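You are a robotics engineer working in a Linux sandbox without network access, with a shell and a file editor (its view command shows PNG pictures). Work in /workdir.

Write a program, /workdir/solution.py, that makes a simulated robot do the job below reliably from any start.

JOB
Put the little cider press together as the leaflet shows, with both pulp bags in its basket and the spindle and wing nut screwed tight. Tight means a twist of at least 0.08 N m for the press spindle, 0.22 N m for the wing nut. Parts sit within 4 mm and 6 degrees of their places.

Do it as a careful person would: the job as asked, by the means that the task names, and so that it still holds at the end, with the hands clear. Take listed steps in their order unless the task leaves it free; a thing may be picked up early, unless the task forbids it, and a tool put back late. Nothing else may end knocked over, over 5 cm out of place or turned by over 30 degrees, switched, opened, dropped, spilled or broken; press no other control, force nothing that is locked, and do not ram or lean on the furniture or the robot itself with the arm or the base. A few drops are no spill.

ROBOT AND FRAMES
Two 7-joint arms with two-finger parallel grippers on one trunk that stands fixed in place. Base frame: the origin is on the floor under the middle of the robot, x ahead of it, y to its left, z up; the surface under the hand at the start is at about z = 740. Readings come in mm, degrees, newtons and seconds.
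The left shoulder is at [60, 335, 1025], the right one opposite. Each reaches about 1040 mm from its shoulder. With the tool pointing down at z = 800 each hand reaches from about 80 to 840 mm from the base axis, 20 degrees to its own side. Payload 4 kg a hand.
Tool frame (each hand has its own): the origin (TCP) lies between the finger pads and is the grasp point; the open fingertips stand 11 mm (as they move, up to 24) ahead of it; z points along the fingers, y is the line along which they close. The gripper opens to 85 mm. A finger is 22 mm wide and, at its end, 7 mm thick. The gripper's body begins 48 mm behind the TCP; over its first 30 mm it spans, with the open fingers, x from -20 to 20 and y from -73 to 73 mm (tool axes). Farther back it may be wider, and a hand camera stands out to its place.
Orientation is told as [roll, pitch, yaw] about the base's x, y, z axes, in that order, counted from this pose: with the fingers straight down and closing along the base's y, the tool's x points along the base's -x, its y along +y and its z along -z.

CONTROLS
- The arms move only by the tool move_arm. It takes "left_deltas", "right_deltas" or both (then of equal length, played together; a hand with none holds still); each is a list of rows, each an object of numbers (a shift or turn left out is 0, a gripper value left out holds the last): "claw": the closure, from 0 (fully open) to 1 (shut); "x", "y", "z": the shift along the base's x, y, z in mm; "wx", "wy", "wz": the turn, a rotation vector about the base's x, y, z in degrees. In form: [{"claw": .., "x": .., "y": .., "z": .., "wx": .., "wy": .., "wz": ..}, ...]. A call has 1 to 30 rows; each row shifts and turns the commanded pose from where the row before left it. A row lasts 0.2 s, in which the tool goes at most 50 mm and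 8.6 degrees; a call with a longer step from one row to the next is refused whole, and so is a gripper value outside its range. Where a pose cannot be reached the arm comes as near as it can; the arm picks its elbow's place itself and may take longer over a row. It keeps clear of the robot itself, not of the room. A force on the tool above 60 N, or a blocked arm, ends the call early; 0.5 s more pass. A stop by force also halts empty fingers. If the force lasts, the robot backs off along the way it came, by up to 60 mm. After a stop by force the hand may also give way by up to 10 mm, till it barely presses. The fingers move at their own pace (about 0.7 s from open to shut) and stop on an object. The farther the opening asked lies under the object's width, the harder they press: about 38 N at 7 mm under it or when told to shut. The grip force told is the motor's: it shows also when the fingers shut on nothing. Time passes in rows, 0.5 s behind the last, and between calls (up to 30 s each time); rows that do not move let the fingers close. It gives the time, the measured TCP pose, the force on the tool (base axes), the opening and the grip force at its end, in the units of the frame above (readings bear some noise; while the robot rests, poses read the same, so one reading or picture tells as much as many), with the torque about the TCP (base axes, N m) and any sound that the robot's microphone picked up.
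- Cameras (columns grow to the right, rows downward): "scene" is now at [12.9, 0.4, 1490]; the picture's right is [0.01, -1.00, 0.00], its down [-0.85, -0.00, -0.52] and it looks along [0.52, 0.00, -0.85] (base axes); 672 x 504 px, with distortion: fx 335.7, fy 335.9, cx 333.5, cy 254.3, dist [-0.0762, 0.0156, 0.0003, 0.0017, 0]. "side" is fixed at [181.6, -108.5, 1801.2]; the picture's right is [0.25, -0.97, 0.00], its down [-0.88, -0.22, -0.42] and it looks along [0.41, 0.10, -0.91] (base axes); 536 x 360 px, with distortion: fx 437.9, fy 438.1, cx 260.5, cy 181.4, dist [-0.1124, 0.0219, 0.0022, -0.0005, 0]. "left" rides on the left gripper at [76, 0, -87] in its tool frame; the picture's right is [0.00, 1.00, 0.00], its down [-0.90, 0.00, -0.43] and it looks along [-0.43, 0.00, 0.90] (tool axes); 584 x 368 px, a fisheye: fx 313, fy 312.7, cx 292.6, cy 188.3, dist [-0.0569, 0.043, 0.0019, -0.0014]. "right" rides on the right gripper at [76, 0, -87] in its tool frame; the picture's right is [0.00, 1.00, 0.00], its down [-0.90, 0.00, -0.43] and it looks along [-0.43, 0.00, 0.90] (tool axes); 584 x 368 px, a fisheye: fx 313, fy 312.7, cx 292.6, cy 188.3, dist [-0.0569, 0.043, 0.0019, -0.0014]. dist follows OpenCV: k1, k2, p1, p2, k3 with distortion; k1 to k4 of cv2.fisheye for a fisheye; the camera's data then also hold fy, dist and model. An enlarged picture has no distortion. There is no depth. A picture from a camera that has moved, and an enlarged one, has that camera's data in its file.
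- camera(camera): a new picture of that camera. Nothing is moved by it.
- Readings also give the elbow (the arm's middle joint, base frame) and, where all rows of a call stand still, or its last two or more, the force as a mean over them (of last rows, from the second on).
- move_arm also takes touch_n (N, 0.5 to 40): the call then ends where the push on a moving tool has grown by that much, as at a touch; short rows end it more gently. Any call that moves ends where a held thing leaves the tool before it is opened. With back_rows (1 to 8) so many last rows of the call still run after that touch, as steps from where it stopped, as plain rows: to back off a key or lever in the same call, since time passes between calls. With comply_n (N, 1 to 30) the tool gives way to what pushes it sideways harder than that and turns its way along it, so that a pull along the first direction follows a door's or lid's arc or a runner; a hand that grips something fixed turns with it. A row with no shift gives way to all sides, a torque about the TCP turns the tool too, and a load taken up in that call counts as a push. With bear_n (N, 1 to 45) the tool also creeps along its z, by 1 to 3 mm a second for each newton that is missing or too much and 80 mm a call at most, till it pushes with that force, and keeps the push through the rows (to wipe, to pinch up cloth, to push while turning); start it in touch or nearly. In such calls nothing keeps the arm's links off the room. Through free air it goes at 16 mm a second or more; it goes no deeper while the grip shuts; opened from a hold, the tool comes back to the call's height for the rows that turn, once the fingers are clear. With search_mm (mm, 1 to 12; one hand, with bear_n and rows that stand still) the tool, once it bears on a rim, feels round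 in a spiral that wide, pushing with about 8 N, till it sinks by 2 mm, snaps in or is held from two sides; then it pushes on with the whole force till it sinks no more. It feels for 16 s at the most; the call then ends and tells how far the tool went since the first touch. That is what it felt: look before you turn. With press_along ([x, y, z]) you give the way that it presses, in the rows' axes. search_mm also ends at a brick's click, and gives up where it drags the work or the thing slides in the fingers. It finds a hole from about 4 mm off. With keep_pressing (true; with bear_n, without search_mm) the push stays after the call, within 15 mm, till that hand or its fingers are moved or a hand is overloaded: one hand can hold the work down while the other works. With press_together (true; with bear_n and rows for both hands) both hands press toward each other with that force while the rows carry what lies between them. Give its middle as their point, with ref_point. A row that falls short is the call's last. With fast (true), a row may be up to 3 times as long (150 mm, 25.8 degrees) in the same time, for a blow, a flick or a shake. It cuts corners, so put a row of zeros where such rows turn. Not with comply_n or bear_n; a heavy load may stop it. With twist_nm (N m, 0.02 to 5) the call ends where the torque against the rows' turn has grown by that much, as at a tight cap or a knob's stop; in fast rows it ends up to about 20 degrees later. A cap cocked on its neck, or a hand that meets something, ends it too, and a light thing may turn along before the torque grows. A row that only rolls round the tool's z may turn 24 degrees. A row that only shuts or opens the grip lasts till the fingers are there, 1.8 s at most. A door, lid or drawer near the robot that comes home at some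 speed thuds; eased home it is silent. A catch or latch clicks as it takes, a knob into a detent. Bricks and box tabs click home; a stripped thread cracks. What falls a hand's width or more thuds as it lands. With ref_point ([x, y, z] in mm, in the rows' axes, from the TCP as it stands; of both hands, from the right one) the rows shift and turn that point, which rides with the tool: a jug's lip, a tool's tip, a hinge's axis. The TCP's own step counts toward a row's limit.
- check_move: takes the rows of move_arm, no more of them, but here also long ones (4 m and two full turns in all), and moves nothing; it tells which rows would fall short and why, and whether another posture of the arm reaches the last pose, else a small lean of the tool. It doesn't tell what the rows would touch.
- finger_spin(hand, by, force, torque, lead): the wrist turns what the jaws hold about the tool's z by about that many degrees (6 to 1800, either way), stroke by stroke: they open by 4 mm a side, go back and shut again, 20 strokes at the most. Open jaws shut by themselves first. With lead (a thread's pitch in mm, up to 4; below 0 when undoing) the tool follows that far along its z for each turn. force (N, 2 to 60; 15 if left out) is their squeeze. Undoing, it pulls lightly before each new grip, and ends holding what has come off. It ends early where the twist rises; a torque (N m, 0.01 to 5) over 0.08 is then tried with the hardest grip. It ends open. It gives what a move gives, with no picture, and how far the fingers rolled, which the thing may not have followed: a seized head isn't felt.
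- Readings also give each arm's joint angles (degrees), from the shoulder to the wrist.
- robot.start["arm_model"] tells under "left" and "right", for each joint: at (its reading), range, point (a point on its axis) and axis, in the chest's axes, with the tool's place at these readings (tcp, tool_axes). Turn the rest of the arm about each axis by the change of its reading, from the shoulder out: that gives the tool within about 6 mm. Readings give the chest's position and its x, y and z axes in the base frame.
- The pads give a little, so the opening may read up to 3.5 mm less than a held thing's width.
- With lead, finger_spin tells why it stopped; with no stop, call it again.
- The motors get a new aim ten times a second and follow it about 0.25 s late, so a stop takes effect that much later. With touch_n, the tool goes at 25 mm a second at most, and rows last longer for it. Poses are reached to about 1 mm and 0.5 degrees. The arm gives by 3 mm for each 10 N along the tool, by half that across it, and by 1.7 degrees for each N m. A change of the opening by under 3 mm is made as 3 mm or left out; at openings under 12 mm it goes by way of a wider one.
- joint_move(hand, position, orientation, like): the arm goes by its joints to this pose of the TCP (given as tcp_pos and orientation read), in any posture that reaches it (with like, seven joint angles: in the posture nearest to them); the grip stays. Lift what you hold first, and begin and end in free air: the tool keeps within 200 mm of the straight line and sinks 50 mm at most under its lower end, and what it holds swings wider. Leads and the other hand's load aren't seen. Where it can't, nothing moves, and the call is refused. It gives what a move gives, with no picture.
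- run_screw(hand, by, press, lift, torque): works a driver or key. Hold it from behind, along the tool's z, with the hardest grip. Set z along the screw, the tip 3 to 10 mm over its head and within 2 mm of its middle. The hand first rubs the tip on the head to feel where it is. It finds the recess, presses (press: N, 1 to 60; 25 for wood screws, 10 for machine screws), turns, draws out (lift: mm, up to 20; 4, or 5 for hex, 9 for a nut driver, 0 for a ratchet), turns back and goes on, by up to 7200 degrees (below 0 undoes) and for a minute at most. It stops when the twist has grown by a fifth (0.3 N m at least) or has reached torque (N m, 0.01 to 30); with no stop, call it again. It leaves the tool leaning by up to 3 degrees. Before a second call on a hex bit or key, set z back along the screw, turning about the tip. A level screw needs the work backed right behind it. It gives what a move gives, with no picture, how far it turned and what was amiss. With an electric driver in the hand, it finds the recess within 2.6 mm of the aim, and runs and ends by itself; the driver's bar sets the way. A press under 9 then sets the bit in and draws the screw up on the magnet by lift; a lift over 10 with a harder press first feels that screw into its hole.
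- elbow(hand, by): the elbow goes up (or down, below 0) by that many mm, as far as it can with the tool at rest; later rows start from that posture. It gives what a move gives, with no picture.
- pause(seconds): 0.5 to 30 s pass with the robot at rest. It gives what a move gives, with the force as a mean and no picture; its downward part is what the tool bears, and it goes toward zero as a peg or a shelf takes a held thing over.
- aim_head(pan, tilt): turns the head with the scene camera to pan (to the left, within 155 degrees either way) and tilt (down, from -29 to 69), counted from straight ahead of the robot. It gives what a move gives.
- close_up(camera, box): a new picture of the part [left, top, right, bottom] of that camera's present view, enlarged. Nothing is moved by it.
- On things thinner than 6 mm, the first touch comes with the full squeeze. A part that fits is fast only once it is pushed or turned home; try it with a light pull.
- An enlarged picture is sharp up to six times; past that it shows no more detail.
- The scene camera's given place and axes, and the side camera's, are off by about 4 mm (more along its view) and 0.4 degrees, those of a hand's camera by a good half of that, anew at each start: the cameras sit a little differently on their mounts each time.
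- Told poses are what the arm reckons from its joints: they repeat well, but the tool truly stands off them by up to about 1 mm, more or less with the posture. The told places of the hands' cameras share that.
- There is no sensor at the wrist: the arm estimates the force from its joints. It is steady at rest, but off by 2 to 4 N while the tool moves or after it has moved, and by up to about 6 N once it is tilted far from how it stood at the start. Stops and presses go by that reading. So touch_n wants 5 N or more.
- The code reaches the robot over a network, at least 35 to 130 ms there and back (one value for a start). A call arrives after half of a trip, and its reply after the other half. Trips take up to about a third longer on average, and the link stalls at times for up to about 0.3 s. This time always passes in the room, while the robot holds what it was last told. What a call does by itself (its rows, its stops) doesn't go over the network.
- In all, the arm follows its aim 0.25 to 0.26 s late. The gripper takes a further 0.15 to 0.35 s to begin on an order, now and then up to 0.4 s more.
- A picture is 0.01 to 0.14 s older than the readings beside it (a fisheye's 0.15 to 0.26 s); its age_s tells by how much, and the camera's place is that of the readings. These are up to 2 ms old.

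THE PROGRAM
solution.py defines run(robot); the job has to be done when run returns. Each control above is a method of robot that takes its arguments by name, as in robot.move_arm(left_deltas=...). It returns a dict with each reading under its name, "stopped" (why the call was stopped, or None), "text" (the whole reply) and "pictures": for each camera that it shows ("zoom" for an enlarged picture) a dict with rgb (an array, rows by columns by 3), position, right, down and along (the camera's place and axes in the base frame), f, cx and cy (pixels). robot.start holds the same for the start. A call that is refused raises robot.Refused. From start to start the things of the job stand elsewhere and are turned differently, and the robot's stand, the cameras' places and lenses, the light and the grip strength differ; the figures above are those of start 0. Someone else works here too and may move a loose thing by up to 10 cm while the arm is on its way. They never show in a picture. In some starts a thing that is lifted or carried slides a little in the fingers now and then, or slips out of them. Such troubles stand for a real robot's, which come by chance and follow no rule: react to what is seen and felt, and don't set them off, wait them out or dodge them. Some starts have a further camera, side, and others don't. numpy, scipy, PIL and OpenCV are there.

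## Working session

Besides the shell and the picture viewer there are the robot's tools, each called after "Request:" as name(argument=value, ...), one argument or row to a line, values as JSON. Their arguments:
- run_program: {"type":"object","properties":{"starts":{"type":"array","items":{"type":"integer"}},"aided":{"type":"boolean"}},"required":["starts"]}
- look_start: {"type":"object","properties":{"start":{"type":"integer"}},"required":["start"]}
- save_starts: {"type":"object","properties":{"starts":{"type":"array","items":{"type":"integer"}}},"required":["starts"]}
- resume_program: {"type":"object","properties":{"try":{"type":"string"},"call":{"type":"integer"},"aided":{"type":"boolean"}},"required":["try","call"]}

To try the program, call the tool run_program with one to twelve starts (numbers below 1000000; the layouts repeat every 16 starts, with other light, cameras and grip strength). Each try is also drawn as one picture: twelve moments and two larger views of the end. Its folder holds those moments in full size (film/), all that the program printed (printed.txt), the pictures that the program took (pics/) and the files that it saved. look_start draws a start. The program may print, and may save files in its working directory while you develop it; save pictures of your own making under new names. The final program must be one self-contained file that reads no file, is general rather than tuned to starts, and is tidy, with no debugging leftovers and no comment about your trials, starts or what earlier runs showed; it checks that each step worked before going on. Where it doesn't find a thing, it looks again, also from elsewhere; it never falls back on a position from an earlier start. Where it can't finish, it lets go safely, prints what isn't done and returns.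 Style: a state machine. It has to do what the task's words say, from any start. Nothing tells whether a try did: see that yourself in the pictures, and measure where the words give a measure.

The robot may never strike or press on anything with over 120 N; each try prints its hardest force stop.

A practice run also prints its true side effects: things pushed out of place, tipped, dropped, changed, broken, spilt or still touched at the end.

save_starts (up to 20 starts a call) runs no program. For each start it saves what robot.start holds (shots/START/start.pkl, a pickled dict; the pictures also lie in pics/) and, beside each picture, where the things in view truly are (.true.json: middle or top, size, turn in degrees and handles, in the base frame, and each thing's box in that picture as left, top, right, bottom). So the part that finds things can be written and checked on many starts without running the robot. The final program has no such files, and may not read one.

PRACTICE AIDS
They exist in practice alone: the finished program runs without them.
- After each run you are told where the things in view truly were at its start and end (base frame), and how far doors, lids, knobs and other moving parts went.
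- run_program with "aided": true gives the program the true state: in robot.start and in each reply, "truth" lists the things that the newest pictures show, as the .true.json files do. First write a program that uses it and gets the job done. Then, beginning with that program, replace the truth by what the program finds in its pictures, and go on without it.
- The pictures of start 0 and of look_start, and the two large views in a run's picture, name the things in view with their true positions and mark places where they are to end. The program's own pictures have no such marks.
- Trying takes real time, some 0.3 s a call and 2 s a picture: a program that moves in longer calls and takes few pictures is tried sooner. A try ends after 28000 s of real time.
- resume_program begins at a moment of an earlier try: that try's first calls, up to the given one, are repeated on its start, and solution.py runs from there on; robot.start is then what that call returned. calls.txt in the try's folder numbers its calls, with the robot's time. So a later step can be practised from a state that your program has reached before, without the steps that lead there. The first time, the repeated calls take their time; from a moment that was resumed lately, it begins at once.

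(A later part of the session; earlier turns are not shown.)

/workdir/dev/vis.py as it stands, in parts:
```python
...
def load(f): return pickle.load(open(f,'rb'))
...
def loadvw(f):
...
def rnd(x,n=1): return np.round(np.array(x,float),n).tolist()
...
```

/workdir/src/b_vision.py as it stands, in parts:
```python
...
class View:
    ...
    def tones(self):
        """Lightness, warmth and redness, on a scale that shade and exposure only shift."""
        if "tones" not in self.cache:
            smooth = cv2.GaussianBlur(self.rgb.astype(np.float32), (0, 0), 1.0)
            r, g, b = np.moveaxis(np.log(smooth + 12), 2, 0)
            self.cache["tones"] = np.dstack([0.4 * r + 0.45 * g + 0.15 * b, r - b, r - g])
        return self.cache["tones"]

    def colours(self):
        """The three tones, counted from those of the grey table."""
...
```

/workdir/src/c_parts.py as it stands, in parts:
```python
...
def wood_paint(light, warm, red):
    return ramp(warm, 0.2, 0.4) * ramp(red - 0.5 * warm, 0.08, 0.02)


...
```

```bash
cd /workdir; cut -c1-190 runs/023_start8/printed.txt | head -75; echo ======; cut -c1-200 runs/023_start2/printed.txt | head -28
```

```text
#0 t0 r0 SURVEY 
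      survey pan 1.63, rack 1.90, lp bag 1.84, lp bag 1.81, holder 1.57, hoop 1.70, board 1.80, board 1.78, block 1.66, block 1.60, ng nut 1.53, washer 1.36
#10 t7 r17 CALIBRATE 
      #12 pan (592.5 104.2 734.7 yaw -15.7 tilt 0.0) q0.94
      #15 pan (590.7 105.8 735.7 yaw -15.7 tilt 0.0) q0.80
      #18 pan (587.3 107.1 735.3 yaw -15.8 tilt 0.0) q0.87
      #21 pan (586.2 103.6 734.6 yaw -15.8 tilt 0.0) q0.87
      #24 pan (589.1 101.6 734.9 yaw -15.8 tilt 0.0) q0.89
      #29 stop[l] stopped in row 7 (left hand): the force on the too F[0.2, 1.2, 1.2] T[0.01, 0.24, -0.02] z799.7 
      #35 pan (585.0 103.3 746.7 yaw -16.0 tilt 0.0) q0.95
      #37 pan (585.6 108.7 746.4 yaw -15.8 tilt 0.0) q0.84
      #39 pan (591.6 108.2 746.0 yaw -15.7 tilt 0.0) q0.90
      level 739.6 pan (589.2 104.5 739.6 yaw -15.3 tilt 0.0) shift [-2.9, -7.7, 0.0] mounts [[1.99, 0.68, -5.56, 0.26, -0.1, -0.48], [1.46, 1.65, 8.06, 0.18, -0.02, -0.4]]
#39 t71 r89 PULL_PAN 
#39 t71 r89 PICK stave left (470.4 437.5 745.6 yaw 0.2 tilt 0.0)
      #43 find rack 1.71 (494.0 361.4 739.6 yaw 0.1 tilt 0.0)
      #44 sight [-0.4, -1.4, 0.0] [0.3, 0.4, 0.9] q0.69
      #49 load [0.2, 0.4, -0.1] [-0.9, 0.0, -0.8] q0.53 tried(0.53, 0.57)
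#49 t94 r115 SEAT 
      #55 load [2.6, 13.7, -5.7] [1.1, -1.7, 1.4] q0.79 tried(0.54, 0.79)
      #56 look_at_pan [-0.2, 0.1, 0.0] [0.0, 0.0, 0.1] q0.96
      #62 load [-0.4, 0.9, -0.2] [0.1, 0.2, -0.5] q0.79 tried(0.79, 0.79)
      #63 look_at_pan [0.0, -0.1, 0.0] [0.0, 0.0, -0.0] q0.91
      #68 stop[l] stopped in row 6 (left hand): the force on the too F[0.8, -0.1, 2.0] T[0.07, 0.15, 0.09] z905.9 
      #69 stop[l] None F[-1.5, -2.5, 9.6] T[-0.01, 0.07, 0.01] z906.0 ['the left tool went since the first touch: [-1.1, 2.4, 0.1]']
      lower False [-0.0, 1.0, 11.6]
      #71 load [-0.5, -0.5, -0.3] [-0.4, 0.2, 0.1] q0.71 tried(0.71, 0.71)
      #72 look_at_pan [-0.2, 0.3, 0.0] [0.0, 0.0, -0.0] q0.96
      #78 load [-0.1, 1.6, 0.1] [1.1, 0.1, 0.2] q0.85 tried(0.85, 0.85)
      #79 look_at_pan [0.2, -0.2, 0.0] [0.0, 0.0, 0.0] q0.90
      #84 stop[l] stopped in row 6 (left hand): the force on the too F[1.3, 0.0, 1.9] T[0.19, 0.16, 0.07] z905.8 
      #85 stop[l] None F[-1.1, -1.8, 8.0] T[-0.36, 0.08, -0.03] z905.4 ['the left tool went since the first touch: [-1.2, 2.0, -0.2]']
      lower False [0.2, 0.0, 10.5]
      #87 load [-0.3, 0.2, 0.2] [0.3, 0.1, -0.4] q0.68 tried(0.68, 0.68)
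      #88 look_at_pan [0.2, 0.0, 0.0] [0.0, 0.0, -0.0] q0.95
      #94 load [-0.1, 1.2, 0.0] [0.6, 0.0, 0.2] q0.85 tried(0.85, 0.85)
      #95 look_at_pan [-0.2, 0.2, 0.0] [0.0, 0.0, 0.0] q0.95
      #98 stop[l] stopped in row 6 (left hand): the force on the too F[0.5, -0.8, 2.3] T[0.22, 0.06, 0.08] z906.1 
      #99 stop[l] None F[2.2, -3.1, 7.6] T[-0.41, -0.13, 0.01] z905.3 ['the left tool went since the first touch: [0.0, 0.5, -1.0]']
      lower False [-1.8, -0.8, 10.1]
Trouble while the robot puts the part into its seat: the stave does not go into its seat.
#100 t193 r276 RECOVER 
#101 t195 r279 SURVEY 
      survey pan 1.67, rack 1.90, lp bag 1.83, lp bag 1.82, holder 1.58, hoop 1.68, board 1.81, board 1.80, block 1.66, block 1.64, ng nut 1.54, washer 1.36
#111 t203 r302 FIND_PAN 
      #113 pan (589.5 104.2 739.6 yaw -15.2 tilt 0.0) q0.94
#113 t213 r315 SEAT 
      #117 load [-1.2, 0.9, 0.2] [1.1, 0.6, -0.1] q0.86 tried(0.86, 0.86)
      #118 look_at_pan [-0.7, 0.3, 0.0] [0.0, 0.0, -0.1] q0.94
      #123 stop[l] stopped in row 6 (left hand): the force on the too F[0.6, 0.6, 1.6] T[0.11, 0.05, 0.05] z905.2 
      #124 stop[l] None F[0.4, -2.6, 8.1] T[0.0, 0.18, -0.04] z905.1 ['the left tool went since the first touch: [-1.5, 1.7, -0.2]']
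      lower False [-0.7, 0.5, 9.9]
      #126 load [1.5, -2.9, -1.1] [-0.6, -0.8, 0.8] q0.7 tried(0.54, 0.7)
      #127 look_at_pan [0.1, 0.1, 0.0] [0.0, 0.0, 0.1] q0.93
      #132 load [0.5, 0.7, -0.1] [-0.2, -0.4, -0.6] q0.78 tried(0.78, 0.78)
      #133 look_at_pan [0.0, 0.2, 0.0] [0.0, 0.0, 0.0] q0.95
      #138 stop[l] stopped in row 6 (left hand): the force on the too F[0.5, 1.4, 2.0] T[-0.16, 0.2, 0.11] z905.6 
      #139 stop[l] None F[3.9, 1.9, 7.4] T[-0.06, -0.08, -0.09] z904.8 ['the left tool went since the first touch: [-1.8, -1.4, -0.8]']
      lower False [0.1, -1.0, 9.0]
      #141 load [-0.3, 0.2, -0.1] [-0.2, 0.2, -0.2] q0.7 tried(0.7, 0.72)
      #142 look_at_pan [-0.1, -0.2, 0.0] [0.0, 0.0, -0.1] q0.93
      #148 load [0.2, 1.1, -0.2] [-0.0, -0.1, -0.3] q0.77 tried(0.77, 0.77)
      #149 look_at_pan [0.3, -0.0, 0.0] [0.0, 0.0, 0.1] q0.95
      #152 stop[l] stopped in row 6 (left hand): the force on the too F[-0.4, 0.5, 2.4] T[0.06, -0.02, 0.05] z905.3 
      #153 stop[l] None F[2.9, -1.7, 9.3] T[-0.07, 0.07, 0.02] z904.8 ['the left tool went since the first touch: [-2.3, -0.3, -0.7]']
      lower False [-0.6, -2.0, 9.0]
Trouble while the robot puts the part into its seat: the stave does not go into its seat.
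#154 t302 r458 RECOVER 
#155 t304 r461 SURVEY 
      survey pan 1.67, rack 1.90, lp bag 1.83, lp bag 1.81, holder 1.58, hoop 1.69, board 1.82, board 1.80, block 1.67, block 1.60, ng nut 1.53, washer 1.36
#165 t312 r482 FIND_PAN 
      #167 pan (589.2 104.2 739.6 yaw -15.3 tilt 0.0) q0.92
#167 t322 r495 SEAT 
      #171 load [-0.8, 2.6, 0.3] [1.8, 0.4, 0.2] q0.84 tried(0.84, 0.84)
      #172 look_at_pan [-0.4, 0.4, 0.0] [0.0, 0.0, 0.1] q0.92
======
#0 t0 r0 SURVEY 
      survey pan 1.76, rack 1.82, lp bag 1.88, lp bag 1.83, holder 1.79, hoop 1.61, board 1.72, board 1.70, block 1.62, block 1.61, ng nut 1.42, washer 1.40
#10 t7 r17 CALIBRATE 
      #12 pan (692.3 80.0 741.0 yaw 82.4 tilt 0.0) q0.95
      #15 pan (690.8 81.6 739.8 yaw 82.2 tilt 0.0) q0.91
      #18 pan (689.0 81.9 740.7 yaw 82.2 tilt 0.0) q0.96
      #21 pan (688.1 79.0 739.6 yaw 82.1 tilt 0.0) q0.87
      #24 pan (690.0 78.1 740.0 yaw 82.2 tilt 0.0) q0.92
      #29 stop[l] stopped in row 9 (left hand): the force on the too F[-1.7, 0.1, 1.7] T[0.03, -0.14, 0.01] z799.8 
      #35 pan (689.8 80.3 742.4 yaw 82.4 tilt 0.0) q0.94
      #38 pan (688.1 80.6 742.2 yaw 82.4 tilt 0.0) q0.91
      #41 pan (688.6 80.6 743.1 yaw 82.5 tilt 0.0) q0.87
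      level 739.5 pan (690.1 80.2 739.5 yaw 83.1 tilt 0.0) shift [8.3, 0.5, 0.0] mounts [[-0.23, -0.49, -0.39, 0.36, 0.29, -0.78], [1.56, 0.82, 2.9, 0.58, -0.25, 0.17]]
#41 t71 r84 PULL_PAN 
      #46 stop[l] stopped in row 8 (left hand): the force on the too F[-1.9, 0.5, 2.1] T[-0.1, -0.14, 0.05] z800.0 
      #50 stop[l] stopped in row 4 (left hand): the force on the too F[-0.3, 0.1, -0.3] T[-0.11, 0.1, -0.07] z812.3 
Trouble while the robot draws the pan within easy reach: the left hand is held back.
#50 t97 r113 RECOVER 
#51 t99 r115 SURVEY 
      survey pan 1.67, pan 1.71, rack 1.83, lp bag 1.89, lp bag 1.83, holder 1.77, hoop 1.58, board 1.74, board 1.70, block 1.65, block 1.64, ng nut 1.43, washer 1.40
#61 t108 r134 FIND_PAN 
      #63 pan (660.3 84.7 739.5 yaw 82.8 tilt 0.0) q0.97
Trouble while the robot chooses the next part and the way to take it: no hand can take the stave.
#63 t118 r160 RECOVER 
#64 t136 r175 SURVEY 
      survey pan 1.73, rack 1.83, lp bag 1.89, lp bag 1.84, holder 1.74, hoop 1.60, board 1.73, board 1.72, block 1.64, block 1.61, ng nut 1.43, washer 1.40
#73 t142 r189 FIND_PAN 
      #75 pan (660.0 84.6 739.5 yaw 82.8 tilt 0.0) q0.98
```

View /workdir/runs/023_start8/film.png

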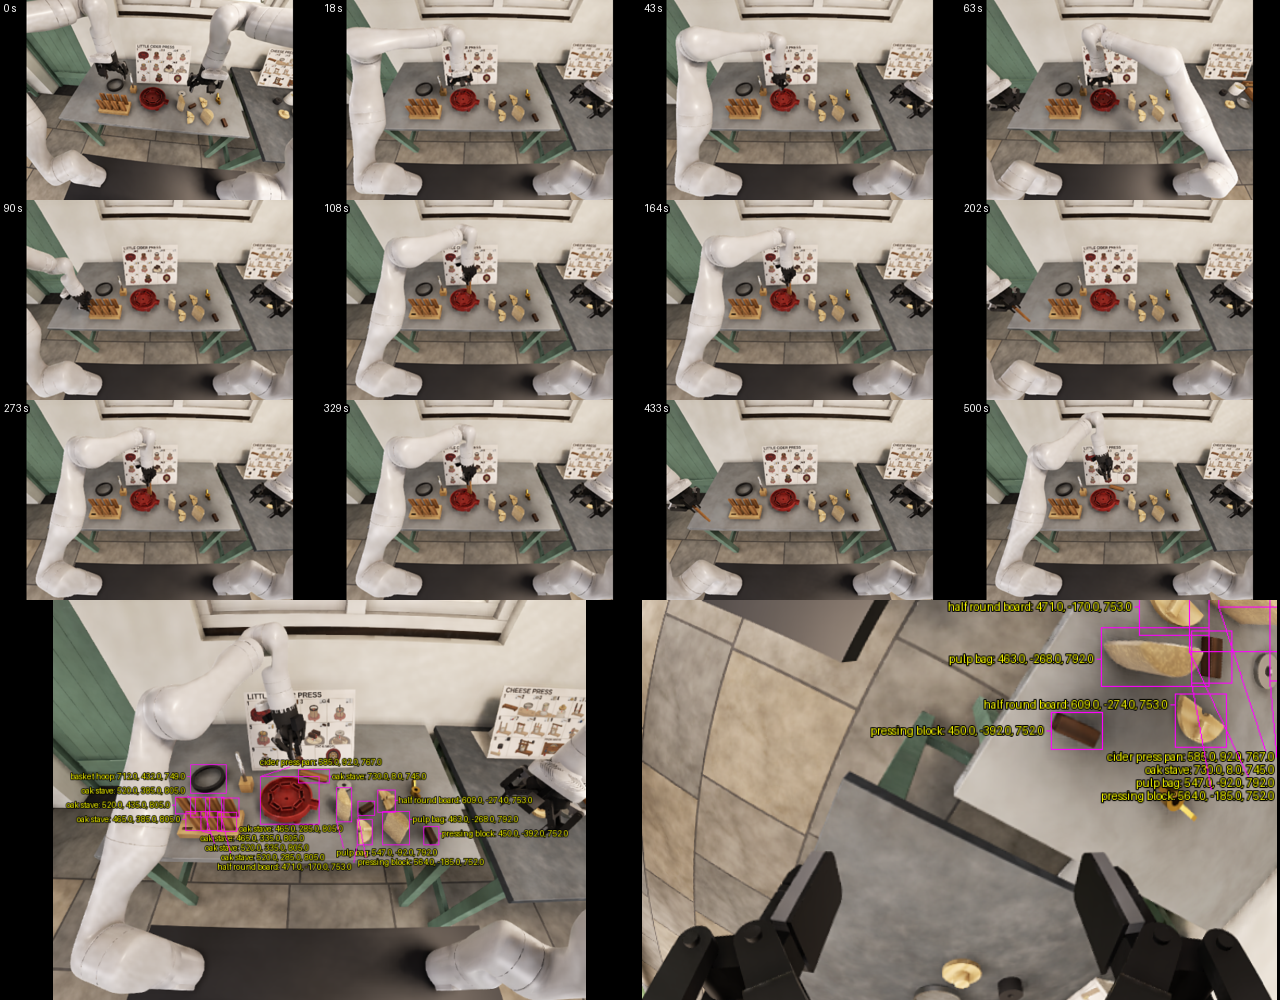

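```bash
cd /workdir; cat > dev/m.py <<'E'
import sys,cv2,numpy as np
"""m.py out cols size files..."""
out,cols,size=sys.argv[1],int(sys.argv[2]),int(sys.argv[3]); ims=[]
for f in sys.argv[4:]:
    im=cv2.imread(f); k=size/max(im.shape[:2]); im=cv2.resize(im,None,fx=k,fy=k,interpolation=cv2.INTER_AREA); c=np.zeros((size,size,3),np.uint8); c[:im.shape[0],:im.shape[1]]=im[:size,:size]
    cv2.putText(c,'/'.join(f.split('/')[-2:]).replace('start','s')[4:-4],(3,14),0,.5,(0,255,255),1); ims.append(c)
ims+=[np.zeros_like(ims[0])]*(-len(ims)%cols)
cv2.imwrite(out,np.vstack([np.hstack(ims[i:i+cols]) for i in range(0,len(ims),cols)]))
E
d=runs/023_start8; python3 dev/m.py /tmp/a.png 3 584 $d/v0043_find.png $d/v0044_sight.png $d/v0049_load.png $d/v0055_load.png $d/v0056_look_at_pan.png $d/v0274_check.png
```

```text
(no output)
```

View /tmp/a.png

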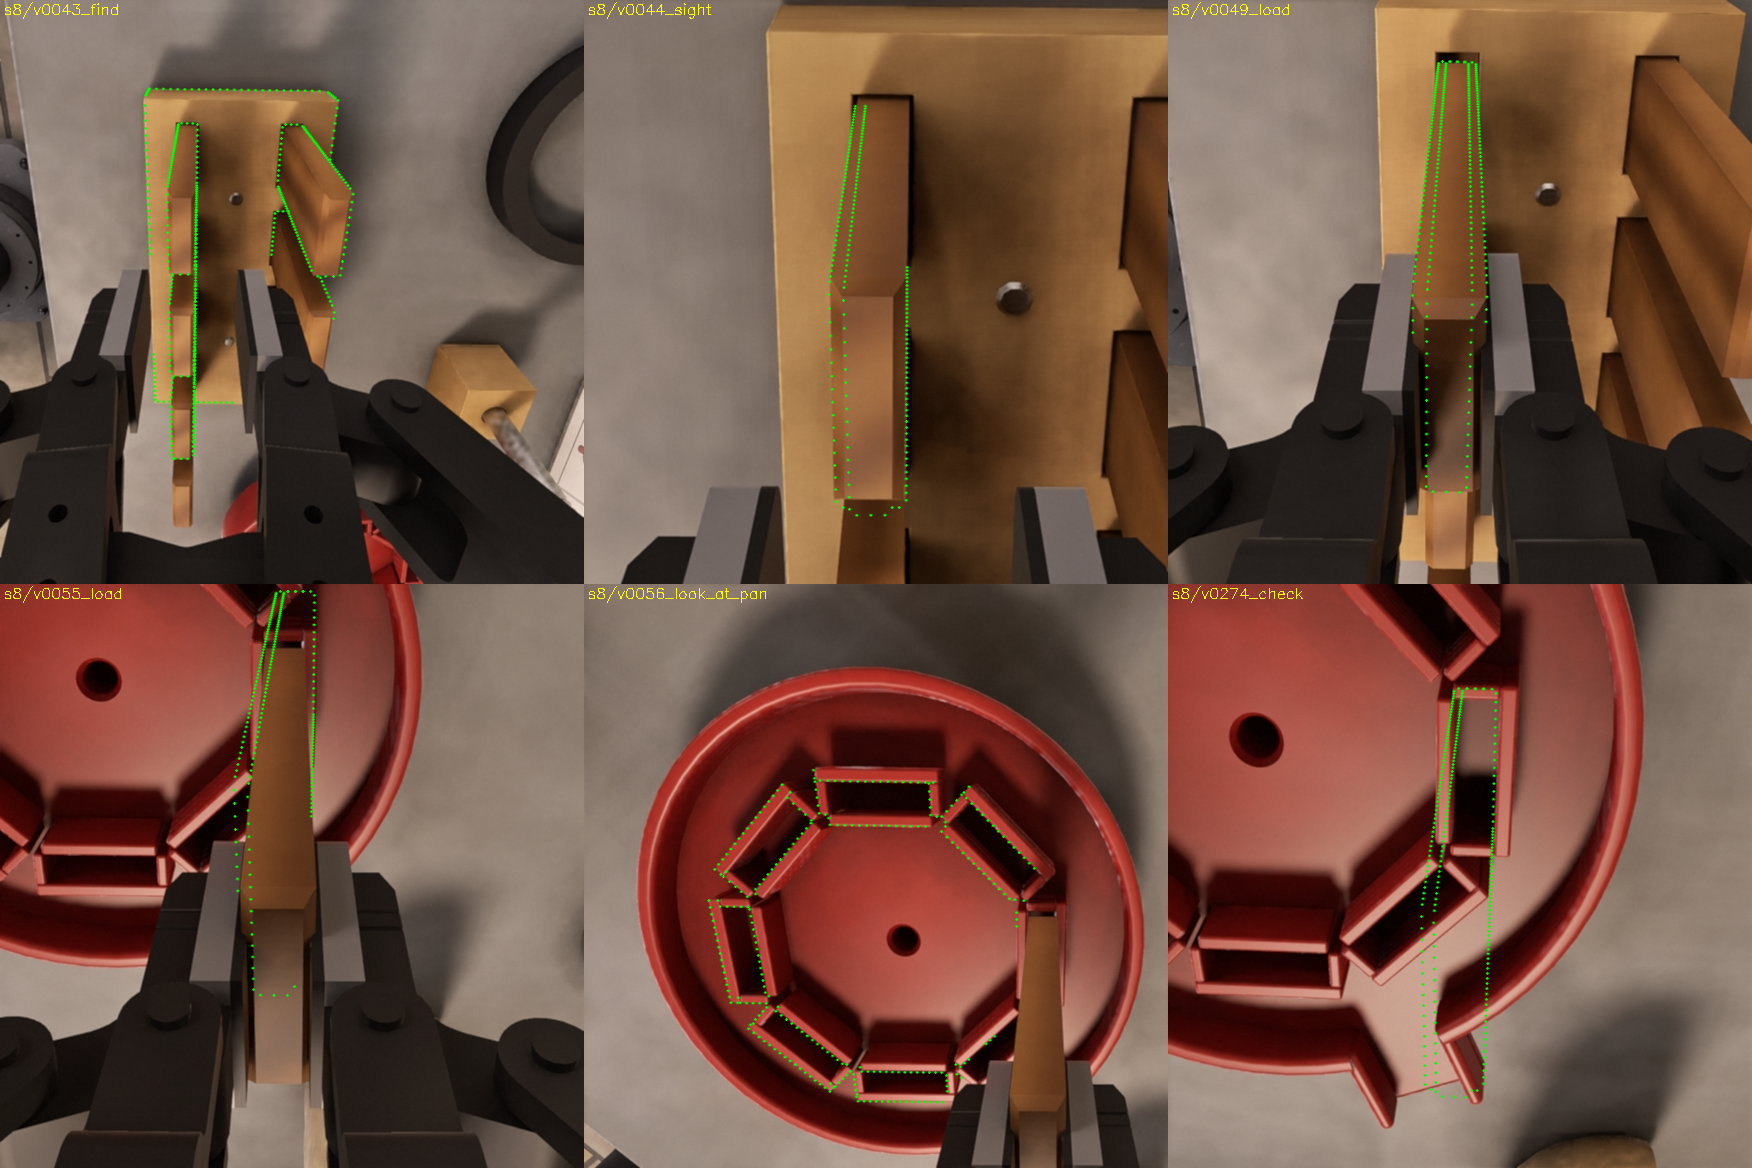

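```bash
cd /workdir; cat > /tmp/c.py <<'E'
exec(open('/workdir/dev/vis.py').read())
for f in sorted(glob.glob('/workdir/runs/023_start8/v*.vw'))[:26]+sorted(glob.glob('/workdir/runs/023_start2/v*.vw'))[:14]:
    v,b=loadvw(f); g=(v.tones()[0,0]-v.colours()[:,0,0]); print(f[-28:],rnd(g,2))
ims=[]
for n in ('v0049_load','v0055_load','v0274_check'):
    v,b=loadvw(f'/workdir/runs/023_start8/{n}.vw'); g=loadvw('/workdir/runs/023_start8/v0012_pan.vw')[0]; g=g.tones()[0,0]-g.colours()[:,0,0]
    ims.append(wood_paint(*np.moveaxis(v.tones()-g,2,0))*255)
cv2.imwrite('/tmp/a.png',np.hstack(ims))
E
python3 /tmp/c.py; python3 - <<'E'
import json; d=json.load(open('/workdir/shots/8/pics/000_scene.true.json')); print(d['things'][1], [k for k in d])
E
```

```text
s/023_start8/v0010_survey.vw [4.93, 0.13, 0.07]
runs/023_start8/v0012_pan.vw [4.9, 0.2, 0.11]
runs/023_start8/v0015_pan.vw [4.94, 0.2, 0.11]
runs/023_start8/v0018_pan.vw [4.94, 0.21, 0.11]
runs/023_start8/v0021_pan.vw [4.9, 0.21, 0.11]
runs/023_start8/v0024_pan.vw [4.92, 0.19, 0.11]
runs/023_start8/v0035_pan.vw [4.87, 0.17, 0.09]
runs/023_start8/v0037_pan.vw [4.92, 0.17, 0.08]
runs/023_start8/v0039_pan.vw [4.98, 0.19, 0.09]
uns/023_start8/v0043_find.vw [4.9, 0.18, 0.1]
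ns/023_start8/v0044_sight.vw [4.9, 0.18, 0.1]
uns/023_start8/v0049_load.vw [5.04, 0.18, 0.1]
uns/023_start8/v0055_load.vw [4.96, 0.21, 0.11]
_start8/v0056_look_at_pan.vw [4.93, 0.2, 0.11]
uns/023_start8/v0062_load.vw [4.96, 0.21, 0.11]
_start8/v0063_look_at_pan.vw [4.86, 0.2, 0.11]
uns/023_start8/v0071_load.vw [4.89, 0.21, 0.11]
_start8/v0072_look_at_pan.vw [4.9, 0.2, 0.11]
uns/023_start8/v0078_load.vw [5.01, 0.21, 0.11]
_start8/v0079_look_at_pan.vw [4.85, 0.2, 0.11]
uns/023_start8/v0087_load.vw [5.06, 0.21, 0.11]
_start8/v0088_look_at_pan.vw [4.86, 0.2, 0.11]
uns/023_start8/v0094_load.vw [4.97, 0.21, 0.11]
_start8/v0095_look_at_pan.vw [4.88, 0.2, 0.11]
s/023_start8/v0111_survey.vw [4.93, 0.13, 0.07]
runs/023_start8/v0113_pan.vw [4.96, 0.21, 0.11]
s/023_start2/v0010_survey.vw [5.0, 0.11, 0.06]
runs/023_start2/v0012_pan.vw [4.92, 0.1, 0.06]
runs/023_start2/v0015_pan.vw [4.99, 0.1, 0.05]
runs/023_start2/v0018_pan.vw [5.05, 0.12, 0.06]
runs/023_start2/v0021_pan.vw [4.98, 0.11, 0.06]
runs/023_start2/v0024_pan.vw [5.01, 0.1, 0.06]
runs/023_start2/v0035_pan.vw [4.86, 0.16, 0.09]
runs/023_start2/v0038_pan.vw [4.83, 0.16, 0.09]
runs/023_start2/v0041_pan.vw [4.98, 0.17, 0.09]
s/023_start2/v0061_survey.vw [4.98, 0.11, 0.06]
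runs/023_start2/v0063_pan.vw [4.92, 0.11, 0.06]
s/023_start2/v0073_survey.vw [4.98, 0.11, 0.06]
runs/023_start2/v0075_pan.vw [5.0, 0.11, 0.06]
s/023_start2/v0085_survey.vw [4.98, 0.11, 0.06]
{'name': 'oak stave', 'centre': [465.0, 435.0, 805.0], 'size': [34.0, 10.0, 118.0], 'yaw': -90.0, 'tilt': 0, 'foot_top_z': [746.0, 864.0], 'box': [174, 251, 200, 275]} ['time_s', 'things'][ WARN:0@0.839] global loadsave.cpp:1063 imwrite_ Unsupported depth image for selected encoder is fallbacked to CV_8U.
```

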